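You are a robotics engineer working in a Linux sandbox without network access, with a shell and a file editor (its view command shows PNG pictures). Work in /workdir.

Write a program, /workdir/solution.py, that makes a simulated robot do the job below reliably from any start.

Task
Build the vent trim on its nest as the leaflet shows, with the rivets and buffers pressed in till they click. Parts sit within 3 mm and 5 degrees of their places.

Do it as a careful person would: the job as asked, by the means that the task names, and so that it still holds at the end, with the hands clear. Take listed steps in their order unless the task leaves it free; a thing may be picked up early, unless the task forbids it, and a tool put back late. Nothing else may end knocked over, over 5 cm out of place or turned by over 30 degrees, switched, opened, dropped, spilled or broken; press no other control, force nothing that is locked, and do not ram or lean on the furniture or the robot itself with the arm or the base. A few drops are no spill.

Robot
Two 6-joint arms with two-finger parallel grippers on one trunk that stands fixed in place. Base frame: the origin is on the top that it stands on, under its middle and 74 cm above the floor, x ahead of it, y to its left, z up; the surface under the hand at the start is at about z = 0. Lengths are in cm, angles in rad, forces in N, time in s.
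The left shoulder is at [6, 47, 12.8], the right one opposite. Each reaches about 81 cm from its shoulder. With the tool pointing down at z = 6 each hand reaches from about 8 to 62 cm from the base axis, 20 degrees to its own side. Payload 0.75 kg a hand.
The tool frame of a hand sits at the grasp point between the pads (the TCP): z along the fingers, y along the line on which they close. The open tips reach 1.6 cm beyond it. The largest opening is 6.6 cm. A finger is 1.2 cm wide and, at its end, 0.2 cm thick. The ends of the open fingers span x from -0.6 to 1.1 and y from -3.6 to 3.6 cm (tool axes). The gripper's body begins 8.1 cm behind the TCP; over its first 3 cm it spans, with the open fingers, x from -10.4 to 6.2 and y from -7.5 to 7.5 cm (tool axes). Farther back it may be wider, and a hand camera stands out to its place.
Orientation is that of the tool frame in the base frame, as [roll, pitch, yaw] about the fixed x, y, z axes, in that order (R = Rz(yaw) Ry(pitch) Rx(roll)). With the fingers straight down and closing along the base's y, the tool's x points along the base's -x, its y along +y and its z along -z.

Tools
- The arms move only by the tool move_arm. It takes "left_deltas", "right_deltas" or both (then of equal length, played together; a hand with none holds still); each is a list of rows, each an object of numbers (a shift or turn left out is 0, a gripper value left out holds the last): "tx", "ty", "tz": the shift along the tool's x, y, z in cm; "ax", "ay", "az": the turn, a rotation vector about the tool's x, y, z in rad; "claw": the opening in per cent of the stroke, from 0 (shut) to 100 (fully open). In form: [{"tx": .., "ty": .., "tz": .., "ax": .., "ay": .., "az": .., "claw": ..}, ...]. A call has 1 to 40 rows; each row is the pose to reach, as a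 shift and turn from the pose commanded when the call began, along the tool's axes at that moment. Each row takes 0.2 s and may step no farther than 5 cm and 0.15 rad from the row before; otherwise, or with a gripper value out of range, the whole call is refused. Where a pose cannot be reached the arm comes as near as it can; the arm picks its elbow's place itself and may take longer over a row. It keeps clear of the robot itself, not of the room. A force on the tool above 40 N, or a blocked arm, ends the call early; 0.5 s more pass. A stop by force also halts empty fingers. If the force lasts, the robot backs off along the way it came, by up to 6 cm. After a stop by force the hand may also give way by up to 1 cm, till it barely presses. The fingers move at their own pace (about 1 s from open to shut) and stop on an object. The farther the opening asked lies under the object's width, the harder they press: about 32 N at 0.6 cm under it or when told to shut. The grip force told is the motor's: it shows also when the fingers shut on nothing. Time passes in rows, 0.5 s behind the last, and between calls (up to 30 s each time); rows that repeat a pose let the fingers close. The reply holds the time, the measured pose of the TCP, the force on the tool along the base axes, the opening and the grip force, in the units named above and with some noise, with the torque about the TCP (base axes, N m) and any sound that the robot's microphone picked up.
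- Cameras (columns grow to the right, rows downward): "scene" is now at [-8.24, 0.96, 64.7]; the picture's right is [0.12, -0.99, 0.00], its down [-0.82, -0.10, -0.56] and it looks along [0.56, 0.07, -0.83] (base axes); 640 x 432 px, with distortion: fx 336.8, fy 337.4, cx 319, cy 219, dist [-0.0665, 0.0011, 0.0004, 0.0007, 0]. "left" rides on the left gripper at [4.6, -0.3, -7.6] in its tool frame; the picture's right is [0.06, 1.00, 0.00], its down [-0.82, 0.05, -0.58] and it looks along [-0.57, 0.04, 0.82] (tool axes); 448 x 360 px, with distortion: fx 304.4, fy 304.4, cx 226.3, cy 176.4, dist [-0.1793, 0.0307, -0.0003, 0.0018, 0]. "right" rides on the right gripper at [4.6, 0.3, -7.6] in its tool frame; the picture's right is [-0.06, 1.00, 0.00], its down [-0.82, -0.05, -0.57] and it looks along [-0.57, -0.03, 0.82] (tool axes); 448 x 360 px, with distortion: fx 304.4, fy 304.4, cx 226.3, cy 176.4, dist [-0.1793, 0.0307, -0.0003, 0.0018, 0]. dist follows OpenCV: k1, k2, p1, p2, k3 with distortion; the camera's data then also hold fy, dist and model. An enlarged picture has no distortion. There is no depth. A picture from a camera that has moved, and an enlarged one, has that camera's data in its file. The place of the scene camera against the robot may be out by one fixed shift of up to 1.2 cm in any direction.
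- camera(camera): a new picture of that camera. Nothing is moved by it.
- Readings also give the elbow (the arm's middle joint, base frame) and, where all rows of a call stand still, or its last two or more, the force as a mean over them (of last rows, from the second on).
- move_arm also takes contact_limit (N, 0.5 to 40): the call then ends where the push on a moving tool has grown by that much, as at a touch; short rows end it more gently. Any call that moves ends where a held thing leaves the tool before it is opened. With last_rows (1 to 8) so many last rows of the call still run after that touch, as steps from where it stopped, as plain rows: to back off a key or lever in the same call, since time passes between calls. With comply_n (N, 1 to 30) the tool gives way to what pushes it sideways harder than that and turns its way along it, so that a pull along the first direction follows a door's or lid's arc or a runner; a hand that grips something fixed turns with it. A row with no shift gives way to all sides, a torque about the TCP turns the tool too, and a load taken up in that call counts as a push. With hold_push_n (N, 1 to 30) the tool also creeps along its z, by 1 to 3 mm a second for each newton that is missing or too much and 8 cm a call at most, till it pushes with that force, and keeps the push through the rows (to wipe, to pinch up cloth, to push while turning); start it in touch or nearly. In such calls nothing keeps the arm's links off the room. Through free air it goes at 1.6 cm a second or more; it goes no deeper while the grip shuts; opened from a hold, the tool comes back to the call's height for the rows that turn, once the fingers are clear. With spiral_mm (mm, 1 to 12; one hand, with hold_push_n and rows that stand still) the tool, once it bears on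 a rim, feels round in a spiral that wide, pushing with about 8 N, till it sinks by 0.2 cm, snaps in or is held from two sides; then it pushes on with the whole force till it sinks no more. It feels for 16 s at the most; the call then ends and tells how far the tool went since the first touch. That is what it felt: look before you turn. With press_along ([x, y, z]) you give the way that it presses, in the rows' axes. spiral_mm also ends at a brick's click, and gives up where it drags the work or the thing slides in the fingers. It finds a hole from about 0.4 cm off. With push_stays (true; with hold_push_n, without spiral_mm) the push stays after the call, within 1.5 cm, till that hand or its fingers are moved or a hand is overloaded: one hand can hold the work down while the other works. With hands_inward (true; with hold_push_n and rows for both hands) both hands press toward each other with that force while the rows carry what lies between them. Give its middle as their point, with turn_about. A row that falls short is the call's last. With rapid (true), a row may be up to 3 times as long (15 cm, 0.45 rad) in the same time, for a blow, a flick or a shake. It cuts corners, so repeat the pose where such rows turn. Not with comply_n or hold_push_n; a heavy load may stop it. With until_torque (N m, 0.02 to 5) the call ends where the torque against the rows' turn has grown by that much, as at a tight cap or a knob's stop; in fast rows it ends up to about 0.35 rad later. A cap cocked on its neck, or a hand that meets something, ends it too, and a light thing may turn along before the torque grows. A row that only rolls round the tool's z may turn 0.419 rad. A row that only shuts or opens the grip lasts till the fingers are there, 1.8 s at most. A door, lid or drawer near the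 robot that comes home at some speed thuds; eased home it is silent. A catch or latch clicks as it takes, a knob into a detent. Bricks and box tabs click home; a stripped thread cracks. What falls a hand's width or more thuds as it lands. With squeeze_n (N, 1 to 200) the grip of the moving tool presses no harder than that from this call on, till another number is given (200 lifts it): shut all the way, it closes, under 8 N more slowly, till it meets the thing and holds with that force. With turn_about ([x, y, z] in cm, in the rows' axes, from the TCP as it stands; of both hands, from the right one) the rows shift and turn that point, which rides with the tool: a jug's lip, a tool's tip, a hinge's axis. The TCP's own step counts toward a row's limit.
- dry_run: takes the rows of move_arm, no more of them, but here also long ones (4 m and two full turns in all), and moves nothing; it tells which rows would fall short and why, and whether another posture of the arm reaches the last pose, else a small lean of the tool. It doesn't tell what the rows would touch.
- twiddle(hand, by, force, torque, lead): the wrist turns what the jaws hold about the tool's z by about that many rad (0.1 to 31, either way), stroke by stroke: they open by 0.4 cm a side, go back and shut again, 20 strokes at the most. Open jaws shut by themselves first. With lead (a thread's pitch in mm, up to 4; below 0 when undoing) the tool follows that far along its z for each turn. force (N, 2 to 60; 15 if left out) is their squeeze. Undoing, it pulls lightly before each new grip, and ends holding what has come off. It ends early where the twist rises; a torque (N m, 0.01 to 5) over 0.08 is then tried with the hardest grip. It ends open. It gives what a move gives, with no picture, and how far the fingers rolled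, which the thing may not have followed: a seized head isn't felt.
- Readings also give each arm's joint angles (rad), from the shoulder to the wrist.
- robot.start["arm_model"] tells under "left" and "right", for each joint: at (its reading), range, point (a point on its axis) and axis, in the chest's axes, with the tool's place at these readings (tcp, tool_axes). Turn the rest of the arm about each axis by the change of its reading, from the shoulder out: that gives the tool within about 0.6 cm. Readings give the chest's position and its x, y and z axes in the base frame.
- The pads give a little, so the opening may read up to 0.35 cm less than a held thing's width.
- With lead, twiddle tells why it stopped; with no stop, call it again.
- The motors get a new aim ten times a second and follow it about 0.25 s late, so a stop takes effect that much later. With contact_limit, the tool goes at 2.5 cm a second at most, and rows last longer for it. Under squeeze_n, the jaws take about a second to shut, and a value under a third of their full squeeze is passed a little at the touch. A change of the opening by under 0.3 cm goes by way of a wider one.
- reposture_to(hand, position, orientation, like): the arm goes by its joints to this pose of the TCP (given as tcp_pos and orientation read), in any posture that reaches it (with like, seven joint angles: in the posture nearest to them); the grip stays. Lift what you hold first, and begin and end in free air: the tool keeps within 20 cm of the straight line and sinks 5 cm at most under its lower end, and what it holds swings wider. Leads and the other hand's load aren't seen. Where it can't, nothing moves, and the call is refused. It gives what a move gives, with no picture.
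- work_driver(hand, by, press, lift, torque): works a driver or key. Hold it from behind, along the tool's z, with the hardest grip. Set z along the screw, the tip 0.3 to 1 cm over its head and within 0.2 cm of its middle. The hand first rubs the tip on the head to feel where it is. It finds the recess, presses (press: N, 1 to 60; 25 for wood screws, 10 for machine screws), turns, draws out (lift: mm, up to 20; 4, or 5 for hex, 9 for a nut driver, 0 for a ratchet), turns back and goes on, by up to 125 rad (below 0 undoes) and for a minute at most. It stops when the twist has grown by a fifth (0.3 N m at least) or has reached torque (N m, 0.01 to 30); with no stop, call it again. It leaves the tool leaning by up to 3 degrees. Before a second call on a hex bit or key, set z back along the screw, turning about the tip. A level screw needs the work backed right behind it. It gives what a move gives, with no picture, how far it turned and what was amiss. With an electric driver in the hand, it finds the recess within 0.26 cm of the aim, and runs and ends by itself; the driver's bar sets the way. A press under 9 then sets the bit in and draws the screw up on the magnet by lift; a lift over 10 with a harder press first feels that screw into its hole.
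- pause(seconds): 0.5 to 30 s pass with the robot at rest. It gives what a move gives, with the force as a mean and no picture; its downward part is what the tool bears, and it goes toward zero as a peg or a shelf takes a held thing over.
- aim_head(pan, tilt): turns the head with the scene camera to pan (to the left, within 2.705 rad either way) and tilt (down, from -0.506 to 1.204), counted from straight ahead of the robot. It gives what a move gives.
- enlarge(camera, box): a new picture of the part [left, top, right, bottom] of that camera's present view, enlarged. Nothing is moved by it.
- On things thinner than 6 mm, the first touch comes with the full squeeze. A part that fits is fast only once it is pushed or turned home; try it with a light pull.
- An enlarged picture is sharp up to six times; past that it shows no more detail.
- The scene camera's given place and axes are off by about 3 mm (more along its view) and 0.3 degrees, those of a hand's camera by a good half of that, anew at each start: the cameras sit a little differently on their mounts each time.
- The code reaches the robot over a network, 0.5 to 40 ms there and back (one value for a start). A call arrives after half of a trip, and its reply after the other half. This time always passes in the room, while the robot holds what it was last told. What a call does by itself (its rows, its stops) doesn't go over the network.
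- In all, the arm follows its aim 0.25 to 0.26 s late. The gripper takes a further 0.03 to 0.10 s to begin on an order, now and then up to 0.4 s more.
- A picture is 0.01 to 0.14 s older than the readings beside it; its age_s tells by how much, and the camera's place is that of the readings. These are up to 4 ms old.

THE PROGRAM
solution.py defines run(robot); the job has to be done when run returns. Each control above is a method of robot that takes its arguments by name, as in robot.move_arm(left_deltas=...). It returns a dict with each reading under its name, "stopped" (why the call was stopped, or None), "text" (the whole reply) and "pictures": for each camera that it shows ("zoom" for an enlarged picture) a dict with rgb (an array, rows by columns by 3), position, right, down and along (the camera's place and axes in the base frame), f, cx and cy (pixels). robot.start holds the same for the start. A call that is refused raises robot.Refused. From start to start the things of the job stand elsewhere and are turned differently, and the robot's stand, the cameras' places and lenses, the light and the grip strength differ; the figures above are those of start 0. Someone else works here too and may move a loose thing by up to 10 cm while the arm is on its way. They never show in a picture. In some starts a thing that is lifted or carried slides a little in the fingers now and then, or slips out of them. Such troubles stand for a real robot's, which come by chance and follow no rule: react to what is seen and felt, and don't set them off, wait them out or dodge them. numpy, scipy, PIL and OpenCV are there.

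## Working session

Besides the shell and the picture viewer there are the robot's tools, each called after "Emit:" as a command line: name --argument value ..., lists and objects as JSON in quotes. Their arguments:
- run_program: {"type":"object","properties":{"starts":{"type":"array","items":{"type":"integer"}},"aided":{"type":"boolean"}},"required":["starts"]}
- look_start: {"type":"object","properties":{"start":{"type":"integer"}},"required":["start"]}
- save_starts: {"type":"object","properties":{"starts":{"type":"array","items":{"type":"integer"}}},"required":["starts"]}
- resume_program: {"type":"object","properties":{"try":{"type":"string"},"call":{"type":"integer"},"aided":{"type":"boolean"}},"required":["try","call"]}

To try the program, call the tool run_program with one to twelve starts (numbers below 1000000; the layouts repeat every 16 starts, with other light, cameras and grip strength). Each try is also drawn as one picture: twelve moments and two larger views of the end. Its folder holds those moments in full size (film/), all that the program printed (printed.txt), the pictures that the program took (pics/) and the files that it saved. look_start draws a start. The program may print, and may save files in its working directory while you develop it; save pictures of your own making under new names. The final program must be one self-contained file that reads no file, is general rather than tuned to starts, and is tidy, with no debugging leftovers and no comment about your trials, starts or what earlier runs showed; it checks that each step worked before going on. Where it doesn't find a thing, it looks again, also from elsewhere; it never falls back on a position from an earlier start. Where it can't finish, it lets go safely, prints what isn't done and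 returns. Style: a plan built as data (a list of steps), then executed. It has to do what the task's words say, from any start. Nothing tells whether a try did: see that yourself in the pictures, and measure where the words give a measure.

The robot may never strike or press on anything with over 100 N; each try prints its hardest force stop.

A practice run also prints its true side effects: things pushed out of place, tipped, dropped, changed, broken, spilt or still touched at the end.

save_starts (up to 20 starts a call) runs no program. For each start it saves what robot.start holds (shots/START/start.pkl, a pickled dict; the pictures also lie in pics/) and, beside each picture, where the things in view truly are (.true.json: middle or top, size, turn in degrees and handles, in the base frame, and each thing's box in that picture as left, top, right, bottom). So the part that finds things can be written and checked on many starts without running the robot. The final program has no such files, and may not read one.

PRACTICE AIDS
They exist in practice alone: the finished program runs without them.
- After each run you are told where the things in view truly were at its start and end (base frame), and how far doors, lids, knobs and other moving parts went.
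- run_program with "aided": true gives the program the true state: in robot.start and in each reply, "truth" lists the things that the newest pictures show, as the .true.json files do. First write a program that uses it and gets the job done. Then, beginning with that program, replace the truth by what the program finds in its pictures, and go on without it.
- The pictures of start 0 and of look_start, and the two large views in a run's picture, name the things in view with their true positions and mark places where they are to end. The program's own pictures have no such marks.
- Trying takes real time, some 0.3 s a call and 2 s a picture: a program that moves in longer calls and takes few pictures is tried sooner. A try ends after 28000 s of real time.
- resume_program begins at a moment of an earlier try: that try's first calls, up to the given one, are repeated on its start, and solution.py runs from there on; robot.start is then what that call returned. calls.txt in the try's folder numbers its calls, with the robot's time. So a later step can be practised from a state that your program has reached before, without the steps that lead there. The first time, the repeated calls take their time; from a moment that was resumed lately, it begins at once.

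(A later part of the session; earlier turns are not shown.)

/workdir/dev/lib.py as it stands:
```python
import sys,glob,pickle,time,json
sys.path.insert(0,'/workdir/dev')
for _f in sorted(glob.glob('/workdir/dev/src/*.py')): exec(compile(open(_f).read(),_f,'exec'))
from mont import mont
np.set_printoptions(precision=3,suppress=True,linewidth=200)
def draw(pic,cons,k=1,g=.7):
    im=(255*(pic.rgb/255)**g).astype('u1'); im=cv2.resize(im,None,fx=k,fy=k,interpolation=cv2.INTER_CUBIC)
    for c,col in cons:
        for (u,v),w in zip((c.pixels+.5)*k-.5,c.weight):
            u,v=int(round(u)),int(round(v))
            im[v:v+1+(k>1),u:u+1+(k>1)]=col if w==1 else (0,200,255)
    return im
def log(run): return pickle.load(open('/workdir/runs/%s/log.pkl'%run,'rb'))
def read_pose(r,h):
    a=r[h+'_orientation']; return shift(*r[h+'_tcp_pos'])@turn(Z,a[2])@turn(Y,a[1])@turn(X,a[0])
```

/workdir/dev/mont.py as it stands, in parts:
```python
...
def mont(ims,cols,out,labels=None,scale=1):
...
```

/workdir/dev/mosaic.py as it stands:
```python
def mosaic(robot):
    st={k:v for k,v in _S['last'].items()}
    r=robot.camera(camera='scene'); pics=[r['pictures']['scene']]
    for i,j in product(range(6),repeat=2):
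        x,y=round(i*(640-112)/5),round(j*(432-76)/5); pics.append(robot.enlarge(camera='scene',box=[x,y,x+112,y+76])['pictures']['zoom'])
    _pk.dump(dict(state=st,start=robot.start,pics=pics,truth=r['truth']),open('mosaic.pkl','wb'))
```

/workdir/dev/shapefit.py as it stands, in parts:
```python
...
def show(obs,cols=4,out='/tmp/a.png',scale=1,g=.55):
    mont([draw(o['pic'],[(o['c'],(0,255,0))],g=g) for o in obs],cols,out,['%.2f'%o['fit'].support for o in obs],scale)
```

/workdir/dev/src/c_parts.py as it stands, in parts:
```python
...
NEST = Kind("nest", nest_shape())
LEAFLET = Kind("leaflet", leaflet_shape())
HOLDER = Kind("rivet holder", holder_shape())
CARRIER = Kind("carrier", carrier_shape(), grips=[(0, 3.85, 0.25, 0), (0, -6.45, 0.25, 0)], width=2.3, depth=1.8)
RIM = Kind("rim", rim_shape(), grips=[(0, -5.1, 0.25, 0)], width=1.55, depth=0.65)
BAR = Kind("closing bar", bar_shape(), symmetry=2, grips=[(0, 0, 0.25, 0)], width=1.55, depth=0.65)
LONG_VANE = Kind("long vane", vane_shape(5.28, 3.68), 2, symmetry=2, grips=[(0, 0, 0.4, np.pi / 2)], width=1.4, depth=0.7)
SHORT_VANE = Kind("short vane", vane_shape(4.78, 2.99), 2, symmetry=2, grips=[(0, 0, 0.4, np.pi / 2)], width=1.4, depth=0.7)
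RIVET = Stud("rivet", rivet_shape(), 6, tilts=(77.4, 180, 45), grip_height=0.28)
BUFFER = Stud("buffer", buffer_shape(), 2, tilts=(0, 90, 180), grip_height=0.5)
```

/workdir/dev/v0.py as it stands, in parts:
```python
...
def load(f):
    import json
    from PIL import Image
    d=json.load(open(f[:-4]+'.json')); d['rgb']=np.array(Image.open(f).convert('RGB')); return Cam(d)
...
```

```bash
cd /workdir; f=runs/015_start36/out.txt; n=$(grep -n "=====" $f | head -1 | cut -d: -f1); m=$(grep -n "=====" $f | sed -n 3p | cut -d: -f1); sed -n "${n},${m}p" $f | sed 's/  */ /g; s/\[ /[/g' | cut -c1-170
```

```text
[92 115/122] ===== carrier on the nest's pins
[93 115/123] == pick left False
[94 120/125] move l 14 to [15.8 24.19 3.84] lean 10 miss [0.09 0. -0.03] 4.6 mrad F [0.5 -0.6 0.3] w 3.71
[95 120/125] see l carrier2 sup 0.78 seen 78 chi 5.5 d [-0.03 0.16 0.04] [17. 27.98 -0. ] tilt 0.1 yaw 161.4 | err [-0. -0.22 -0. ] tilt 0
[96 122/126] move l 4 to [15.77 24.33 2.13] lean 10 miss [-0.03 0.13 0.01] 3.5 mrad F [-2. 1. 0.1] w 3.01
[97 124/127] move l 4 to [15.77 24.33 0.33] lean 10 miss [0.01 -0.07 0.03] 0.5 mrad F [-0.3 0.2 -0.9] w 3.01
[98 124/128] see l carrier2 sup 0.81 seen 52 chi 8.1 d [0. -0.03 0.04] [16.99 27.95 0.01] tilt 0.0 yaw 161.5 | err [-0.01 -0.25 0.01] tilt 0
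[99 125/129] grip l (0.0,) w 2.27 F 31.2
[100 127/131] move l 6 to [15.79 24.25 3.84] lean 10 miss [-0.04 0.04 -0.04] 4.5 mrad F [0.1 -0.4 -3.4] w 2.27
[101 127/132] see l carrier2 sup 0.78 seen 44 chi 1.4 d [0.05 -0.06 -0.01] [16.93 27.93 3.46] tilt 0.1 yaw 161.8 | err [-0.07 -0.27 0.06] tilt 0
[101 127/132] == in hand [0.03 0. 0.01 0. 0. 0. ]
[102 132/136] move l 18 to [41.16 0.64 4.98] lean 10 miss [-0.09 0.17 -0.03] 8.8 mrad F [-3.7 5.4 -2.5] w 2.27
[103 132/137] MISS left nest sup 0.48 seen 10 
[104 132/138] see l carrier2 sup 0.84 seen 44 chi 2.6 d [-0.01 0.02 -0.02] [37.39 0.97 4.66] tilt 0.6 yaw -90.1 | err [0.09 0.07 0.26] tilt 1
[105 132/139] see s nest0 sup 0.75 seen 86 chi 35.1 d [0.03 0.25 -0.06] [36.86 0.92 -0.02] tilt 0.0 yaw -90.0 
[105 132/139] see s carrier2 sup 0.84 seen 179 chi 1.4 LOOSE d [-0.09 -0.19 -0.25] [37.31 0.89 4.43] tilt 0.7 yaw -90.2 | err [0. -0.02 0.03] tilt 1
[106 132/140] see r nest0 sup 0.64 seen 70 chi 15.7 d [0.05 0.14 0.31] [36.85 0.92 -0.01] tilt 0.0 yaw -90.0 
[106 132/141] see r carrier2 sup 0.75 seen 165 chi 2.3 d [0.04 -0.01 -0.04] [37.34 0.89 4.39] tilt 0.8 yaw -90.0 | err [0.03 -0.02 -0.01] tilt 1
[107 136/142] move l 4 to [41.23 1.07 3.92] lean 10 miss [0.08 -0. -0.09] 3.7 mrad F [0. -0.8 -2.3] w 2.27
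[108 136/143] see l nest0 sup 0.82 seen 8 chi 38.4 d [0.07 0.09 0.13] [36.84 0.93 0. ] tilt 0.1 yaw -90.0 
[109 136/144] see l carrier2 sup 0.86 seen 47 chi 0.4 LOOSE d [-0.02 0.16 0.04] [37.51 1.21 3.35] tilt 0.3 yaw -90.6 | err [0.02 0.1 0.05] tilt 0
[110 136/145] see s nest0 sup 0.79 seen 101 chi 3.4 d [-0.02 0.02 -0. ] [36.83 0.94 0. ] tilt 0.1 yaw -90.0 
[110 136/145] see s carrier2 sup 0.87 seen 179 chi 0.3 LOOSE d [0.05 -0.15 -0.05] [37.55 1.05 3.3 ] tilt 0.1 yaw -90.3 | err [0.06 -0.05 -0. ] tilt 0
[111 136/146] see r nest0 sup 0.70 seen 62 chi 1.2 d [0.01 0.01 -0.01] [36.83 0.94 0. ] tilt 0.1 yaw -90.0 
[111 136/146] see r carrier2 sup 0.72 seen 159 chi 1.8 d [-0.01 -0. 0. ] [37.55 1.05 3.3 ] tilt 0.2 yaw -90.1 | err [0.05 -0.05 0. ] tilt 0
[112 139/148] move l 3 to [41.12 1. 3.81] lean 10 miss [0.07 0.02 -0.34] 2.8 mrad F [2.7 -1.8 -2.1] w 2.27
[113 140/149] move l 3 to [41.12 1. 3.81] lean 10 miss [0. 0.05 -0.17] 1.9 mrad F [0.6 -0.8 -2.5] w 2.27
[114 142/151] move l 3 to [41.12 1. 3.81] lean 10 miss [0.03 0. -0.05] 1.1 mrad F [1.2 -1. -1.1] w 2.27
[115 142/152] see l nest0 sup 0.91 seen 8 chi 0.6 d [0. 0. 0.01] [36.83 0.94 0. ] tilt 0.1 yaw -90.0 
[116 142/152] see l carrier2 sup 0.86 seen 48 chi 0.4 LOOSE d [-0.05 0.16 0.03] [37.45 1.21 3.34] tilt 0.1 yaw -90.5 | err [-0.05 0.11 0.04] tilt 0
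[117 142/153] see s nest0 sup 0.79 seen 102 chi 1.1 d [-0.01 0.01 0. ] [36.82 0.94 0. ] tilt 0.1 yaw -90.0 
[117 142/154] see s carrier2 sup 0.88 seen 174 chi 0.5 LOOSE d [0.09 -0.17 0. ] [37.53 1.03 3.34] tilt 0.3 yaw -90.2 | err [0.03 -0.06 0.04] tilt 0
[118 142/155] see r nest0 sup 0.69 seen 59 chi 0.6 d [0. 0. -0.] [36.82 0.94 0. ] tilt 0.1 yaw -90.0 
[118 142/155] see r carrier2 sup 0.72 seen 157 chi 2.4 d [0.01 -0. -0.01] [37.54 1.03 3.32] tilt 0.3 yaw -90.0 | err [0.04 0.03 0.02] tilt 0
[119 145/156] move l 3 to [41.06 1.03 3.77] lean 10 miss [-0.08 0.02 0.06] 1.0 mrad F [-1.2 2. -2.8] w 2.27
[120 145/157] see l nest0 sup 0.92 seen 7 chi 2.2 d [0.01 0. 0.01] [36.82 0.94 0. ] tilt 0.1 yaw -90.0 
[121 145/158] see l carrier2 sup 0.87 seen 48 chi 0.5 LOOSE d [-0.1 0.18 -0.01] [37.31 1.26 3.42] tilt 0.3 yaw -90.5 | err [0.01 0.16 0.02] tilt 0
[122 145/159] see s nest0 sup 0.81 seen 101 chi 0.7 d [-0.01 0.01 0.01] [36.82 0.95 0.01] tilt 0.1 yaw -90.0 
[122 145/159] see s carrier2 sup 0.88 seen 179 chi 0.3 LOOSE d [0.04 -0.16 0.01] [37.35 1.1 3.43] tilt 0.2 yaw -90.2 | err [0.06 -0.01 0.03] tilt 0
[123 145/160] see r nest0 sup 0.71 seen 64 chi 0.4 d [0. 0.01 -0. ] [36.82 0.95 0. ] tilt 0.1 yaw -90.0 
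[123 145/160] see r carrier2 sup 0.73 seen 159 chi 1.8 d [-0.02 -0. 0.02] [37.33 1.09 3.45] tilt 0.4 yaw -90.0 | err [0.04 -0.01 0.05] tilt 0
[124 152/166] move l 26 to [41.13 1.01 1.56] lean 10 miss [-0.29 -0.15 0.12] 6.8 mrad F [-1.2 0.7 -1.6] w 2.27
[125 152/167] see l nest0 sup 0.78 seen 4 chi 4.5 d [0.01 -0. 0.02] [36.82 0.95 0.01] tilt 0.1 yaw -90.1 
[126 152/168] see l carrier2 sup 0.78 seen 45 chi 2.7 d [0. 0.1 0.04] [37.2 1.01 1.32] tilt 0.2 yaw -90.3 | err [0.01 0.01 0.12] tilt 0
[127 152/169] see s nest0 sup 0.82 seen 107 chi 1.5 d [-0.01 0.01 0. ] [36.82 0.95 0.01] tilt 0.0 yaw -90.1 
[127 152/169] see s carrier2 sup 0.88 seen 177 chi 3.4 d [-0.01 -0.04 -0.01] [37.19 0.97 1.31] tilt 0.2 yaw -90.2 | err [-0.01 -0.04 0.11] tilt 0
[128 152/171] see r nest0 sup 0.70 seen 88 chi 1.2 d [0. -0.01 -0. ] [36.81 0.95 0. ] tilt 0.1 yaw -90.0 
[128 152/171] see r carrier2 sup 0.78 seen 154 chi 4.0 d [0.02 -0.01 -0.03] [37.2 0.96 1.28] tilt 0.3 yaw -90.1 | err [0.01 -0.04 0.08] tilt 0
[129 154/172] move l 1 to [41.04 0.93 1.66] lean 11 miss [-0.18 -0.06 0.06] 3.2 mrad F [-0.5 -1. -1.8] w 2.27
[130 156/173] grip l (3.0,) w 2.98 F 0.1
[131 158/174] move l 6 to [40.89 0.85 5.23] lean 11 miss [0.03 -0.08 0.51] 8.6 mrad F [0. 0.1 0.3] w 2.98
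[132 158/175] see l nest0 sup 0.71 seen 21 chi 0.5 d [-0. -0. -0.] [36.81 0.95 0. ] tilt 0.0 yaw -90.0 
[132 158/175] see l carrier2 sup 0.86 seen 79 chi 9.4 d [0.15 0.06 0.06] [37.17 0.96 1.41] tilt 0.6 yaw -90.2 | err [-0.02 -0.03 0.21] tilt 0
[133 158/176] see s nest0 sup 0.83 seen 109 chi 0.7 d [-0.01 0. 0.01] [36.81 0.95 0.01] tilt 0.0 yaw -90.1 
[133 158/176] see s carrier2 sup 0.84 seen 189 chi 9.7 d [-0.02 0.02 -0.06] [37.15 0.99 1.35] tilt 0.4 yaw -90.3 | err [-0.04 -0.01 0.15] tilt 0
[134 158/177] see r nest0 sup 0.69 seen 94 chi 0.7 d [0. -0.01 -0. ] [36.81 0.95 0.01] tilt 0.1 yaw -90.0 
[134 158/178] see r carrier2 sup 0.82 seen 182 chi 0.4 LOOSE d [0.06 0.02 -0.14] [37.21 1. 1.22] tilt 0.2 yaw -89.9 | err [0.01 0. 0.02] tilt 0
[134 158/178] == misfit (np.float64(0.13216472203902221), np.float64(0.09382495366379628))
[134 158/178] ===== long vane in a middle pocket
[135 158/182] == pick right True
[136 169/186] move l 27 to [27. 47. 24.] lean -14 miss [-0.02 0.02 0.08] 5.2 mrad F [-0.4 0.2 -0.6] w 6.56
[137 173/189] move r 15 to [13.16 -29.33 4.15] lean -5 miss [0.02 -0.03 0.01] 4.8 mrad F [0.4 1.7 -0.9] w 2.82
[138 173/190] see r long vane6 sup 0.60 seen 50 chi 7.8 d [0.1 -0.23 -0.29] [13.25 -29.41 -0.08] tilt 3.9 yaw 77.6 | err [0.03 0.04 -0.16] tilt 0
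[139 175/191] move r 4 to [13.24 -29.44 2.16] lean -5 miss [0.07 -0.01 0.03] 4.6 mrad F [0.3 -0.7 -0.1] w 2.11
[140 177/192] move r 4 to [13.24 -29.44 0.36] lean -5 miss [0.05 -0.04 -0.02] 5.4 mrad F [0.6 -0.4 0.2] w 2.11
[141 177/193] see r long vane6 sup 0.72 seen 50 chi 0.2 LOOSE d [-0.11 0.02 -0.01] [13.14 -29.39 -0.09] tilt 3.7 yaw 77.7 | err [-0.08 0.06 -0.17] tilt 0
[142 178/193] grip r (0.0,) w 1.31 F 31.3
[143 181/195] move r 6 to [13.24 -29.56 3.84] lean -5 miss [-0.03 -0.02 -0.1 ] 5.2 mrad F [-0.3 -0.3 -1.8] w 1.31
[144 181/197] see r long vane6 sup 0.73 seen 47 chi 2.2 d [-0. -0.09 0.01] [13.18 -29.63 3.34] tilt 3.5 yaw 77.1 | err [-0.02 -0.07 -0.14] tilt 3
[144 181/197] == in hand [0.12 0.03 0.01 -0. 0.02 -0. ]
[145 185/200] move r 13 to [11.97 -0.12 3.93] lean -4 miss [-0.03 0.06 0.02] 1.9 mrad F [0.1 0. -0.9] w 1.31
[146 185/201] see r long vane6 sup 0.80 seen 47 chi 2.2 d [-0.02 0.01 -0.04] [11.97 -0. 3.51] tilt 0.7 yaw 0.1 | err [-0.02 -0.01 -0.17] tilt 1
[147 188/203] move r 8 to [11.98 -0.12 0.51] lean -4 miss [0.06 -0.08 -0. ] 2.6 mrad F [0.7 -1.1 -0.1] w 1.31
[148 189/204] grip r (2.0999999999999996,) w 2.11 F 0.0
[149 191/205] move r 6 to [12.09 -0.05 4.06] lean -4 miss [-0.01 0.04 0.01] 2.4 mrad F [0.1 2.7 -0.5] w 2.11
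[150 191/206] see r long vane6 sup 0.72 seen 49 chi 0.3 d [0.07 -0.21 -0. ] [12.07 -0.2 -0. ] tilt 0.0 yaw 0.1 | err [-0.03 0. -0.08] tilt 0
[151 191/207] see s long vane6 sup 0.96 seen 7 chi 4.8 d [0.02 0.05 0.01] [12.09 -0.16 -0. ] tilt 0.0 yaw -0.2 | err [-0.01 0.04 -0.08] tilt 0
[151 191/207] == pick right False
[152 194/208] move r 4 to [12.09 -0.16 3.99] lean 10 miss [-0.04 -0.07 0.27] 1.9 mrad F [0.1 -4.7 -0.6] w 2.82
[153 194/209] see r long vane6 sup 0.71 seen 53 chi 0.8 d [0.01 -0.02 -0.01] [12.09 -0.17 -0. ] tilt 0.0 yaw -0.2 | err [-0.01 0.03 -0.08] tilt 0
[154 196/210] move r 5 to [12.09 -0.17 2.29] lean 10 miss [-0.07 0.05 -0.02] 2.0 mrad F [0.6 2. -0.1] w 2.11
[155 198/212] move r 4 to [12.09 -0.17 0.49] lean 10 miss [-0.01 0.03 0.01] 1.5 mrad F [-0.1 -0.8 -1. ] w 2.11
[156 198/212] see r long vane6 sup 0.76 seen 49 chi 0.2 d [0. -0. 0.] [12.09 -0.16 -0. ] tilt 0.0 yaw -0.2 | err [-0.01 0.04 -0.08] tilt 0
[157 199/213] grip r (0.0,) w 1.31 F 31.0
[158 201/215] move r 6 to [12.08 -0.02 4. ] lean 10 miss [-0.08 -0.08 0.01] 2.9 mrad F [-0.6 -0.6 -0.8] w 1.31
[159 201/216] see r long vane6 sup 0.77 seen 45 chi 2.9 d [-0.02 0.08 -0.07] [12. -0.24 3.46] tilt 1.0 yaw -0.2 | err [-0.09 -0.04 -0.11] tilt 0
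[159 201/216] == in hand [-0.06 0. -0.09 0.01 0. 0. ]
[160 205/219] move r 15 to [35.83 3.02 5.76] lean 10 miss [0.11 -0.1 0.29] 6.1 mrad F [-3. -5.8 -0.6] w 1.31
[161 205/220] see r carrier2 sup 0.87 seen 42 chi 0.8 d [-0.02 -0.07 0.05] [37.19 0.95 1.27] tilt 0.1 yaw -90.0 | err [-0.01 -0.05 0.07] tilt 0
[162 205/221] see r long vane6 sup 0.69 seen 44 chi 3.6 d [-0. 0.02 0. ] [36.06 2.86 5.55] tilt 0.3 yaw 89.7 | err [-0.03 -0.14 -0.02] tilt 1
[163 205/223] see l carrier2 sup 0.81 seen 97 chi 16.5 d [-0.29 -0.01 -0.13] [37.19 0.94 1.27] tilt 0.1 yaw -90.1 | err [-0.01 -0.06 0.07] tilt 0
[163 205/223] see l long vane6 sup 0.82 seen 50 chi 4.3 d [0.03 -0.02 0.08] [36.1 2.85 5.62] tilt 0.1 yaw 89.6 | err [0. -0.15 0.04] tilt 1
[164 209/225] move r 5 to [35.79 2.95 3.33] lean 10 miss [0. -0.16 -0.12] 4.8 mrad F [-2.2 -3.7 -0.5] w 1.31
[165 210/226] move r 3 to [35.79 2.95 3.33] lean 10 miss [0.04 -0.12 0.13] 3.9 mrad F [-2.8 -5.2 -1.1] w 1.31
[166 212/228] move r 3 to [35.79 2.95 3.33] lean 10 miss [0.06 0.01 -0.12] 3.2 mrad F [1.5 0.1 -1.1] w 1.31
[167 213/229] move r 3 to [35.79 2.95 3.33] lean 10 miss [-0.09 0.15 -0.02] 6.3 mrad F [1.3 3.5 0.2] w 1.31
[168 213/230] see r carrier2 sup 0.85 seen 21 chi 0.4 d [-0. 0.01 0. ] [37.19 0.96 1.26] tilt 0.1 yaw -90.1 | err [-0.01 -0.04 0.06] tilt 0
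[169 213/231] see r long vane6 sup 0.74 seen 47 chi 1.0 LOOSE d [0.11 0.04 0.18] [35.97 3.07 3.02] tilt 4.0 yaw 90.2 | err [0.1 -0.06 0.24] tilt 1
[170 213/232] see l carrier2 sup 0.79 seen 122 chi 1.2 d [0.01 -0. 0. ] [37.19 0.96 1.26] tilt 0.1 yaw -90.1 | err [-0.01 -0.04 0.06] tilt 0
[170 213/233] see l long vane6 sup 0.81 seen 49 chi 1.6 LOOSE d [-0.15 0.07 -0.08] [35.81 3.13 2.94] tilt 2.5 yaw 89.1 | err [-0.08 0.07 0.16] tilt 1
[171 217/235] move r 3 to [35.83 2.83 3.22] lean 10 miss [-0.08 -0.02 -0.18] 6.2 mrad F [-1.9 -1.4 -2.9] w 1.31
[172 218/236] move r 3 to [35.83 2.83 3.22] lean 10 miss [0.01 -0.02 -0.17] 3.9 mrad F [3.4 4.2 0.6] w 1.31
[173 220/237] move r 3 to [35.83 2.83 3.22] lean 10 miss [-0.06 0.02 0.03] 3.8 mrad F [-0.7 -1.8 -0.8] w 1.31
[174 220/238] see r carrier2 sup 0.76 seen 24 chi 3.1 d [-0. -0.01 -0.01] [37.19 0.96 1.25] tilt 0.1 yaw -90.1 | err [-0.01 -0.04 0.05] tilt 0
[175 220/239] see r long vane6 sup 0.81 seen 47 chi 2.0 LOOSE d [0.22 -0.17 0.14] [36.13 2.7 3. ] tilt 4.9 yaw 91.4 | err [0.19 -0.21 0.22] tilt 4
[176 220/240] see l carrier2 sup 0.78 seen 124 chi 1.5 d [0.01 -0. 0. ] [37.19 0.96 1.25] tilt 0.1 yaw -90.1 | err [-0.01 -0.04 0.05] tilt 0
[176 220/241] see l long vane6 sup 0.79 seen 50 chi 1.8 LOOSE d [-0.19 0.09 -0.19] [35.94 2.79 2.82] tilt 1.0 yaw 90.7 | err [-0.07 -0.12 0.04] tilt 4
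[177 223/243] move r 3 to [35.81 2.93 3.27] lean 10 miss [0.08 -0.02 0.16] 2.9 mrad F [-0.8 -2.7 -0.2] w 1.31
[178 225/244] move r 3 to [35.81 2.93 3.27] lean 10 miss [-0.01 -0.03 -0.15] 1.9 mrad F [1.6 3.2 -0.3] w 1.31
[179 226/245] move r 3 to [35.81 2.93 3.27] lean 10 miss [0.1 0.16 0.21] 7.4 mrad F [2.2 4.7 1.1] w 1.31
[180 228/246] move r 3 to [35.81 2.93 3.27] lean 10 miss [-0.07 -0.02 0.1 ] 2.7 mrad F [-3. -3.5 -1.2] w 1.31
[181 228/247] see r carrier2 sup 0.77 seen 21 chi 1.1 d [-0.01 0. 0. ] [37.19 0.96 1.26] tilt 0.1 yaw -90.1 | err [-0.01 -0.04 0.06] tilt 0
[182 228/248] see r long vane6 sup 0.75 seen 45 chi 1.1 LOOSE d [-0.05 0.06 -0.12] [35.83 2.92 2.8 ] tilt 5.1 yaw 89.8 | err [-0.03 -0.04 -0.07] tilt 3
[183 228/249] see l carrier2 sup 0.81 seen 127 chi 0.5 d [-0. -0. -0.] [37.19 0.96 1.25] tilt 0.1 yaw -90.1 | err [-0.01 -0.04 0.05] tilt 0
[183 228/250] see l long vane6 sup 0.76 seen 49 chi 10.2 d [0.04 -0.07 0.11] [35.87 2.84 2.91] tilt 1.4 yaw 89.7 | err [-0.02 -0.07 0.03] tilt 3
[184 234/255] move r 18 to [35.83 2.95 2.18] lean 10 miss [-0.15 -0.04 0.11] 1.4 mrad F [-3.1 -5.5 0.1] w 1.31
[185 234/256] see r carrier2 sup 0.77 seen 17 chi 6.0 d [-0.01 -0.01 -0.01] [37.19 0.95 1.26] tilt 0.1 yaw -90.1 | err [-0.01 0.05 0.06] tilt 0
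[186 234/258] see r long vane6 sup 0.57 seen 47 chi 1.1 d [0.02 -0.03 0.02] [35.85 2.79 1.88] tilt 1.0 yaw 90.2 | err [-0.03 -0.11 0.11] tilt 1
[187 234/259] see l carrier2 sup 0.72 seen 127 chi 2.4 d [-0. -0.01 0. ] [37.19 0.95 1.26] tilt 0.1 yaw -90.1 | err [-0.01 0.05 0.06] tilt 0
[187 234/260] see l long vane6 sup 0.77 seen 46 chi 6.5 d [-0.03 -0.02 -0.07] [35.82 2.77 1.82] tilt 1.4 yaw 90.1 | err [-0.08 -0.11 0.04] tilt 1
[188 237/262] move r 4 to [35.77 2.81 3.02] lean 10 miss [-0.04 0.23 0.11] 8.5 mrad F [1.4 4.7 1.1] w 1.31
[189 239/263] move r 3 to [35.84 2.98 3.33] lean 10 miss [-0.07 0.08 -0.24] 2.9 mrad F [3.1 5. -0.6] w 1.31
[190 240/264] move r 3 to [35.84 2.98 3.33] lean 10 miss [0. -0.04 -0.19] 2.8 mrad F [3.6 4.5 -1.1] w 1.31
[191 242/266] move r 3 to [35.84 2.98 3.33] lean 10 miss [-0.05 -0.04 0.13] 3.9 mrad F [-0.9 -3.8 -1.6] w 1.31
[192 244/267] move r 3 to [35.84 2.98 3.33] lean 10 miss [-0.06 -0.05 0.07] 3.8 mrad F [-2.4 -4.3 -1.3] w 1.31
[193 244/268] see r carrier2 sup 0.70 seen 23 chi 7.3 d [-0.02 -0.01 -0. ] [37.19 0.94 1.26] tilt 0.1 yaw -90.1 | err [-0.01 -0.06 0.06] tilt 0
[194 244/269] see r long vane6 sup 0.75 seen 47 chi 1.4 LOOSE d [0.2 -0.02 0.25] [36.1 2.78 3.18] tilt 2.7 yaw 90.3 | err [0.13 -0.12 0.31] tilt 3
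[195 244/270] see l carrier2 sup 0.70 seen 124 chi 3.2 d [-0. -0.01 0.01] [37.19 0.94 1.26] tilt 0.1 yaw -90.1 | err [-0.01 -0.06 0.06] tilt 0
[195 244/271] see l long vane6 sup 0.79 seen 50 chi 1.1 LOOSE d [-0.2 0.15 -0.15] [35.9 2.93 3.04] tilt 1.3 yaw 88.9 | err [-0.09 0.04 0.16] tilt 3
[196 250/276] move r 18 to [35.84 2.84 2.13] lean 11 miss [-0.04 0.14 0.64] 11.4 mrad F [-3.7 -3.9 1.3] w 1.31
[197 250/277] see r carrier2 sup 0.80 seen 22 chi 0.6 d [0. -0. -0.] [37.19 0.94 1.26] tilt 0.1 yaw -90.1 | err [-0.01 -0.06 0.06] tilt 0
[198 250/278] see r long vane6 sup 0.60 seen 48 chi 1.5 d [0.07 -0.14 -0.04] [35.98 2.87 2.34] tilt 0.9 yaw 91.3 | err [0.07 -0.14 0.07] tilt 5
[199 250/280] see l carrier2 sup 0.78 seen 127 chi 0.5 d [0. -0.01 -0. ] [37.19 0.94 1.26] tilt 0.1 yaw -90.1 | err [-0.01 -0.06 0.06] tilt 0
[199 250/280] see l long vane6 sup 0.77 seen 48 chi 6.6 d [-0.07 0.01 -0.05] [35.9 2.88 2.29] tilt 2.1 yaw 91.1 | err [-0.02 -0.13 0.02] tilt 5
[200 253/284] move r 4 to [35.86 2.91 3.48] lean 11 miss [-0.11 0.14 0.13] 7.3 mrad F [0.9 1.9 -0.9] w 1.31
[201 255/285] move r 3 to [35.86 2.98 3.32] lean 9 miss [-0.04 -0.15 -0.08] 7.5 mrad F [-2.1 -3.5 -1.8] w 1.31
[202 256/287] move r 3 to [35.86 2.98 3.32] lean 9 miss [-0.02 0.04 -0.02] 4.2 mrad F [1.6 1.3 -0.5] w 1.31
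[203 256/287] see r carrier2 sup 0.78 seen 26 chi 3.3 d [-0.01 -0.01 -0. ] [37.19 0.93 1.26] tilt 0.1 yaw -90.0 | err [-0.01 0.03 0.06] tilt 0
[204 256/289] see r long vane6 sup 0.74 seen 48 chi 2.3 LOOSE d [0.25 -0.02 0.27] [36.22 2.91 3.12] tilt 4.7 yaw 90.5 | err [0.28 -0.21 0.34] tilt 4
[205 256/290] see l carrier2 sup 0.72 seen 123 chi 2.1 d [0. -0.01 0.01] [37.19 0.93 1.26] tilt 0.1 yaw -90.0 | err [-0.01 0.03 0.06] tilt 0
[205 256/291] see l long vane6 sup 0.77 seen 50 chi 2.0 LOOSE d [-0.26 -0.01 -0.25] [35.96 2.9 2.87] tilt 0.8 yaw 88.8 | err [-0.03 -0.11 0.09] tilt 4
[206 263/296] move r 18 to [35.87 3. 2.2 ] lean 10 miss [-0.03 0.1 0.64] 8.6 mrad F [-3.1 -6.4 1.4] w 1.31
[207 263/297] see r carrier2 sup 0.80 seen 22 chi 4.7 d [0.02 -0. -0. ] [37.19 0.93 1.26] tilt 0.1 yaw -90.0 | err [-0.01 -0.07 0.06] tilt 0
[208 263/299] see r long vane6 sup 0.61 seen 48 chi 2.3 d [0.03 0.08 0.01] [35.98 3.01 2.42] tilt 1.9 yaw 91.1 | err [-0.02 -0.11 0.05] tilt 4
[209 263/300] see l carrier2 sup 0.75 seen 128 chi 2.3 d [0.01 -0. -0. ] [37.19 0.93 1.26] tilt 0.1 yaw -90.0 | err [-0.01 -0.07 0.06] tilt 0
[209 263/301] see l long vane6 sup 0.74 seen 50 chi 1.9 d [-0.01 0. -0.04] [35.97 3.01 2.39] tilt 1.7 yaw 91.0 | err [-0.04 -0.11 0.01] tilt 4
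[210 267/305] move r 4 to [35.92 3. 3.58] lean 10 miss [-0.14 0.08 0.01] 4.1 mrad F [0.5 1. -1. ] w 1.31
[211 268/306] move r 3 to [35.85 2.93 3.33] lean 9 miss [0.02 -0.06 0.13] 4.6 mrad F [0.1 0.3 -0.7] w 1.31
[212 270/307] move r 3 to [35.85 2.93 3.33] lean 9 miss [-0.03 0.08 -0.15] 2.6 mrad F [3.2 5.8 -0.9] w 1.31
[213 272/308] move r 3 to [35.85 2.93 3.33] lean 9 miss [-0.1 -0.16 0.06] 3.7 mrad F [-1.5 -2.6 -1.6] w 1.31
[214 273/309] move r 3 to [35.85 2.93 3.33] lean 9 miss [-0.01 -0.01 0.01] 0.9 mrad F [-0.7 -0.9 -0.2] w 1.31
[215 273/310] see r carrier2 sup 0.74 seen 22 chi 4.8 d [0.01 0.01 0.01] [37.19 0.93 1.26] tilt 0.1 yaw -90.0 | err [-0.01 -0.07 0.06] tilt 0
[216 273/312] see r long vane6 sup 0.70 seen 47 chi 1.7 LOOSE d [0.09 0.1 0.04] [36.05 2.95 2.92] tilt 6.5 yaw 90.4 | err [0.1 -0.01 0.04] tilt 2
[217 273/313] see l carrier2 sup 0.76 seen 123 chi 4.6 d [0.01 -0. 0. ] [37.19 0.93 1.26] tilt 0.1 yaw -90.0 | err [-0.01 -0.07 0.06] tilt 0
[217 273/313] see l long vane6 sup 0.80 seen 49 chi 2.4 LOOSE d [-0.11 0.11 0.13] [35.93 3.05 3.05] tilt 1.4 yaw 89.6 | err [-0.07 0.17 0.17] tilt 2
[218 279/321] move r 18 to [35.87 2.72 2.06] lean 10 miss [-0.14 0.19 0.23] 9.3 mrad F [-1.2 0.7 0.4] w 1.31
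[219 279/322] see r carrier2 sup 0.75 seen 20 chi 3.6 d [-0.01 -0. -0. ] [37.19 0.93 1.26] tilt 0.1 yaw -90.0 | err [-0.01 0.03 0.06] tilt 0
[220 279/323] MISS right long vane sup 0.49 seen 47 | err [-0.07 0.15 0.22] tilt 4
[221 279/324] see l carrier2 sup 0.75 seen 128 chi 1.2 d [-0. -0.01 0. ] [37.19 0.93 1.26] tilt 0.1 yaw -90.0 | err [-0.01 0.03 0.06] tilt 0
[221 279/325] see l long vane6 sup 0.86 seen 46 chi 0.2 d [0.02 -0. -0.01] [35.85 3.05 1.98] tilt 0.1 yaw 89.7 | err [-0.05 0.15 0.21] tilt 4
[222 282/327] move r 1 to [35.81 2.84 2.31] lean 9 miss [-0.08 0.08 0. ] 1.6 mrad F [-0.7 -1.5 -2.4] w 1.31
[223 283/328] grip r (2.0999999999999996,) w 2.11 F 0.0
[224 285/329] move r 6 to [35.76 3.03 5.76] lean 10 miss [0.04 0.05 -0.17] 4.5 mrad F [1.9 2.8 0.5] w 2.11
[225 285/330] see r carrier2 sup 0.78 seen 43 chi 8.8 d [-0.02 -0.03 -0. ] [37.19 0.92 1.26] tilt 0.1 yaw -90.0 | err [-0.01 0.02 0.06] tilt 0
[225 285/330] see r long vane6 sup 0.63 seen 55 chi 4.4 d [0.1 -0.28 -0.1 ] [35.87 2.84 1.88] tilt 0.8 yaw 90.1 | err [-0.03 -0.06 0.1 ] tilt 0
[226 285/331] see l carrier2 sup 0.74 seen 136 chi 1.2 d [-0. -0.01 0. ] [37.19 0.92 1.26] tilt 0.1 yaw -90.0 | err [-0.01 0.02 0.06] tilt 0
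[226 285/331] see l long vane6 sup 0.82 seen 57 chi 6.4 d [0.01 -0.01 -0.06] [35.87 2.83 1.82] tilt 0.5 yaw 90.0 | err [-0.03 -0.06 0.04] tilt 0
[226 285/331] == misfit (np.float64(0.09205319626002366), np.float64(0.09835399237215281))
[226 285/331] ===== long vane in a middle pocket
```

```bash
cd /workdir/runs/015_start36; ls pics | sed -n '100,104p'; ls ov | grep -E "^0(138|169|153|225)"; grep -n -E "^(138|169|153|225)\b" calls.txt | cut -c1-150; cat /workdir/dev/shapefit.py; cat /workdir/dev/mont.py
```

```text
080_zoom.png
081_zoom.json
081_zoom.png
082_zoom.json
082_zoom.png
0138_right_vane.jpg
0153_right_vane.jpg
0169_right_vane.jpg
0225_right_carrier.jpg
0225_right_vane.jpg
138:138 173.1 s enlarge
153:153 193.5 s enlarge
169:169 213.6 s camera
225:225 284.9 s camera
from lib import *
none=lambda p:np.zeros(len(p),bool)
def shapefit(make,par,obs,iters=4,sig=.3,fixed=()):
    """obs: dicts pic,pose,S,(hidden),(arg); make(par,arg)->shape"""
    names=[k for k in par if k not in fixed]; p0=np.array([par[k] for k in names],float); p=p0.copy(); n=len(p)
    def shapes(p): return {a:make({**par,**dict(zip(names,p))},a) for a in {o.get('arg') for o in obs}}
    for it in range(iters):
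        S0=shapes(p); Sd=[shapes(p+.01*np.eye(n)[i]) for i in range(n)]
        A=np.eye(n)/sig**2; g=(p0-p)/sig**2; sup=[]; rms=[]
        for o in obs:
            pic=o['pic']; hid=o.get('hidden',none); sh=S0[o.get('arg')]
            f=fit_shape(pic,sh,o['pose'],o['S'],hid); T=o['pose']@from_twist(f.twist); o['T']=T; o['fit']=f
            c=Contour(pic,sh,T,hid); o['c']=c; sup.append(f.support)
            if f.support<.3: continue
            off,cl=pic.nearest_edges(c.pixels,c.normals,(6 if it<2 else 3)*c.noise)
            w=c.weight*cl*np.exp(-(off/((5 if it<2 else 2.4)*c.noise))**2)/c.noise**2*25/c.weight.sum()
            D=np.zeros((len(off),n)); eye=np.linalg.inv(T)[:3,3]
            for i in range(n):
                pt,tg,_,_=Sd[i][o.get('arg')].outline(eye); uv=pic.project(apply(T,pt)); nn=unit((pic.project(apply(T,pt+1e-3*tg))-uv)[:,::-1]*[1,-1])
                d,j=cKDTree(np.c_[uv,nn*20]).query(np.c_[c.pixels,c.normals*20]); D[:,i]=((uv[j]-c.pixels)*unit(c.normals+nn[j])).sum(1)/.01
            lim=2.5*pic.focal[0]/(length(eye)*.6); w=w*(np.abs(D).max(1)<lim)
            Jf=np.c_[D,c.slope]; H=Jf.T@(w[:,None]*Jf); b=Jf.T@(w*off); Pi=np.linalg.inv(o['S']); H[n:,n:]+=Pi; b[n:]-=Pi@f.twist
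            K=H[:n,n:]@np.linalg.inv(H[n:,n:]); A+=H[:n,:n]-K@H[n:,:n]; g+=b[:n]-K@b[n:]; rms.append(np.sqrt(np.average(off**2,weights=w+1e-12)))
        if it<iters-1: p=p+np.linalg.solve(A,g)
        print('support %.3f min %.2f rms %.2f'%(np.mean(sup),min(sup),np.mean(rms)))
    print(', '.join('%s=%.3f(%.0f)'%(k,v,1e3*s) for k,v,s in zip(names,p,np.sqrt(np.diag(np.linalg.inv(A))))))
    return {**par,**dict(zip(names,p))}
def show(obs,cols=4,out='/tmp/a.png',scale=1,g=.55):
    mont([draw(o['pic'],[(o['c'],(0,255,0))],g=g) for o in obs],cols,out,['%.2f'%o['fit'].support for o in obs],scale)
import sys,numpy as np
from PIL import Image, ImageDraw
def mont(ims,cols,out,labels=None,scale=1):
    ims=[np.array(Image.open(x).convert('RGB')) if isinstance(x,str) else x for x in ims]
    H=max(i.shape[0] for i in ims);W=max(i.shape[1] for i in ims)
    rows=(len(ims)+cols-1)//cols
    a=np.zeros((rows*H,cols*W,3),np.uint8)
    for k,i in enumerate(ims):
        if i.ndim==2: i=np.dstack([i]*3)
        a[k//cols*H:k//cols*H+i.shape[0],k%cols*W:k%cols*W+i.shape[1]]=i
    im=Image.fromarray(a)
    if scale!=1: im=im.resize((int(im.width*scale),int(im.height*scale)),Image.LANCZOS)
    if labels:
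        d=ImageDraw.Draw(im)
        for k,l in enumerate(labels): d.text((k%cols*W*scale+3,k//cols*H*scale+3),str(l),fill=(255,255,0),stroke_width=1,stroke_fill=(0,0,0))
    im.save(out)
if __name__=='__main__':
    mont(sys.argv[3:],int(sys.argv[2]),sys.argv[1],[x.split('/')[-1] for x in sys.argv[3:]])
```

```bash
cd /workdir/dev; cat >> lib.py <<'E'
KINDS={k.name:k for k in (NEST,LEAFLET,HOLDER,CARRIER,RIM,BAR,LONG_VANE,SHORT_VANE,RIVET,BUFFER)}
@lru_cache(64)
def picfiles(run):
    d='/workdir/runs/%s/'%run; calls=[int(l.split()[0]) for l in open(d+'calls.txt') if l.split()[-1] in('camera','enlarge')]
    fs=sorted((f for f in glob.glob(d+'pics/*.png') if not f.split('/')[-1].startswith('000_')),key=lambda f:int(f.split('/')[-1].split('_')[0]))
    return dict(zip(calls,fs))
def rawpic(run,call): return cv2.imread(picfiles(run)[call])[...,::-1]
def fits(run): return pickle.load(open('/workdir/runs/%s/dbg.pkl'%run,'rb'))['fits']
def gam(im,g=.6): return (255*(im/255)**g).astype('u1')
E
cat > show.py <<'E'
# show.py run cols scale calls...   (raw pictures; prefix o for overlays)
from lib import *
run,cols,sc=sys.argv[1],int(sys.argv[2]),float(sys.argv[3]); ims=[];L=[]
for c in sys.argv[4:]:
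    if c[0]=='o':
        for f in sorted(glob.glob('/workdir/runs/%s/ov/%04d_*'%(run,int(c[1:])))): ims.append(f); L.append(c)
    else: ims.append(gam(rawpic(run,int(c)))); L.append(c)
mont(ims,cols,'/tmp/a.png',L,sc)
E
python3 -c "
from lib import *
p=picfiles('015_start36'); print(len(p), len(glob.glob('/workdir/runs/015_start36/pics/*.png')), max(p))"; python3 show.py 015_start36 2 1.6 138 169 225 163
```

```text
218 221 358
```

View /tmp/a.png

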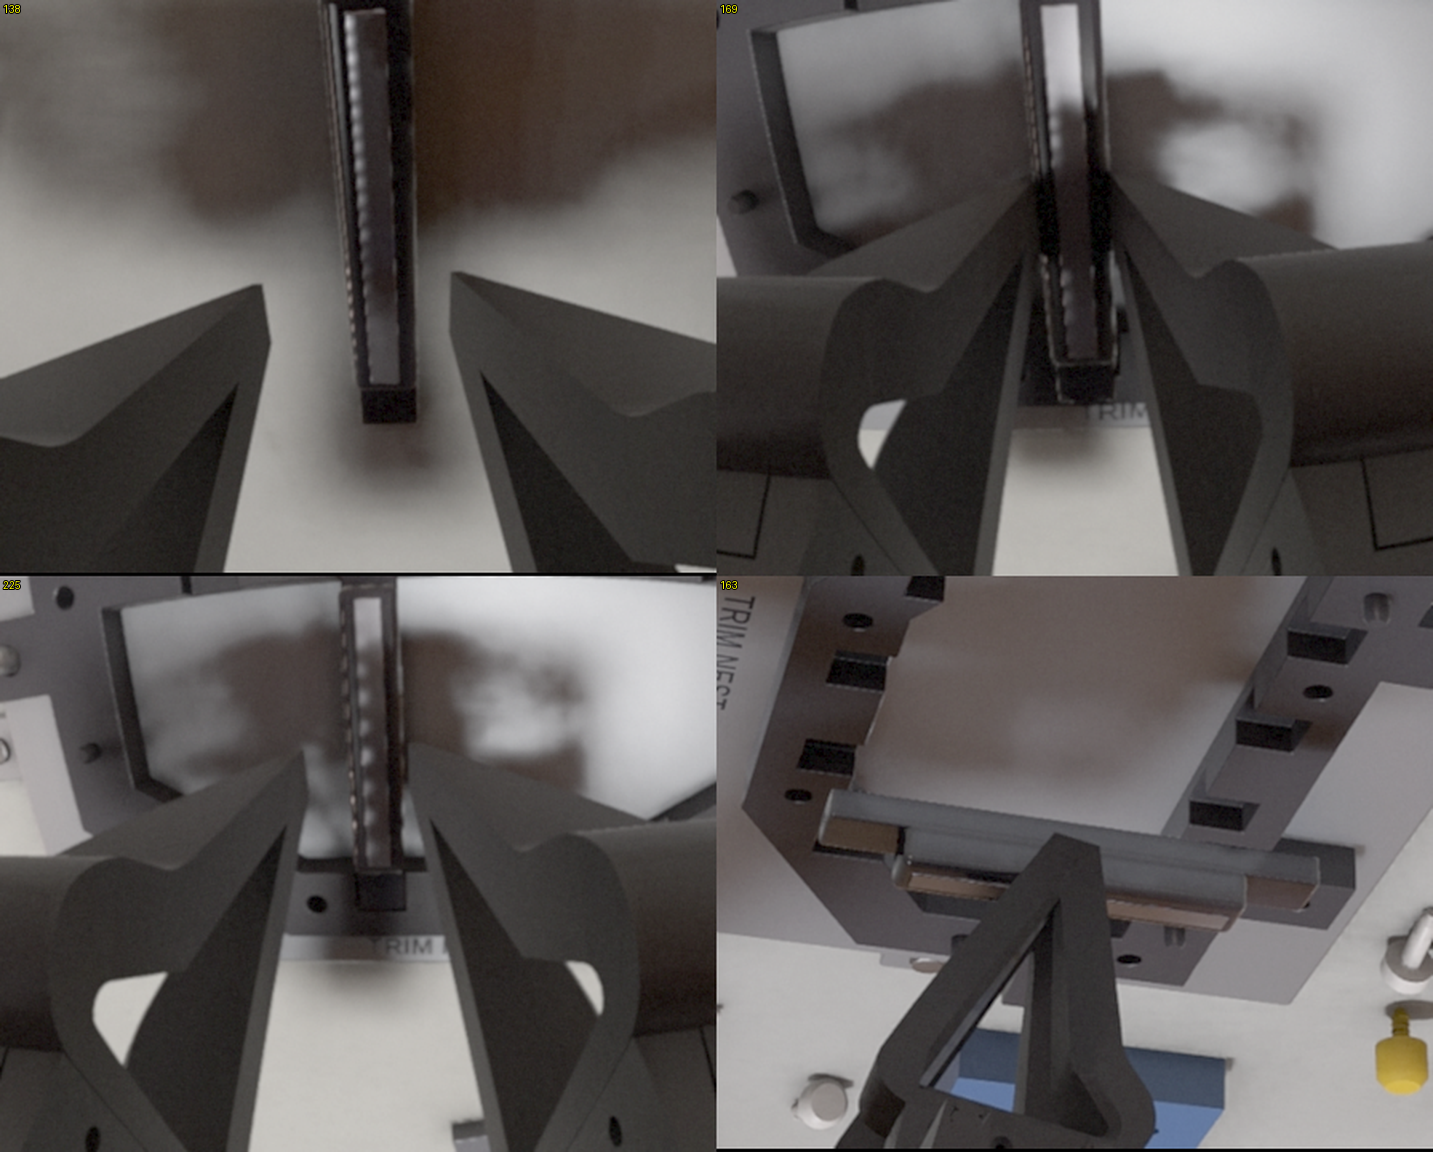

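```bash
cd /workdir/dev; python3 -c "
from lib import *
M=pickle.load(open('/workdir/runs/012_start34/mosaic.pkl','rb'))
for t in M['truth']:
    if t['name']!='push rivet' : print(t['name'],t['size'],t['foot_top_z'],t['tilt'])
F=[f for f in fits('015_start36') if f['kind']=='short vane']; print([(f['call'],f['cam'][0]) for f in F])
a=gam(rawpic('015_start36',163))[110:250,50:410][::-1,::-1]
c=[f['call'] for f in F if f['cam']=='left'][0]
b=gam(rawpic('015_start36',c))[110:250,50:410][::-1,::-1]
mont([a,b],1,'/tmp/a.png',None,3)
"
```

```text
trim carrier [28.0, 15.2, 1.8] [0.0, 1.8] 0
red rim [22.2, 11.8, 1.1] [0.0, 1.1] 0
closing bar [18.4, 1.6, 1.1] [0.0, 1.1] 0
short vane [1.4, 9.6, 1.5] [0.0, 1.5] 0
long vane [1.4, 10.6, 1.5] [0.0, 1.5] 0
long vane [1.4, 10.6, 1.5] [0.0, 1.5] 0
short vane [1.4, 9.6, 1.5] [0.0, 1.5] 0
rubber buffer [1.5, 1.5, 2.3] [0.0, 2.3] 0
rubber buffer [1.5, 1.5, 2.3] [-0.3, 1.8] 90
rivet holder [18.0, 8.0, 1.6] [0.0, 1.6] 0
[(13, 's'), (16, 's'), (261, 'r'), (264, 'r'), (267, 'r'), (270, 'r'), (271, 'l'), (274, 'r'), (275, 'l'), (278, 'r'), (279, 'l'), (286, 'r'), (287, 'l'), (290, 'r'), (291, 'l'), (295, 'r'), (296, 'l'), (299, 'r'), (305, 'r'), (308, 'r'), (311, 'r'), (312, 's'), (313, 'l'), (317, 'r'), (318, 's'), (319, 'l'), (323, 'r'), (324, 's'), (325, 'l'), (328, 'r'), (329, 's'), (330, 'l'), (333, 'r'), (334, 's'), (335, 'l'), (339, 'r'), (340, 's'), (341, 'l')]
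```

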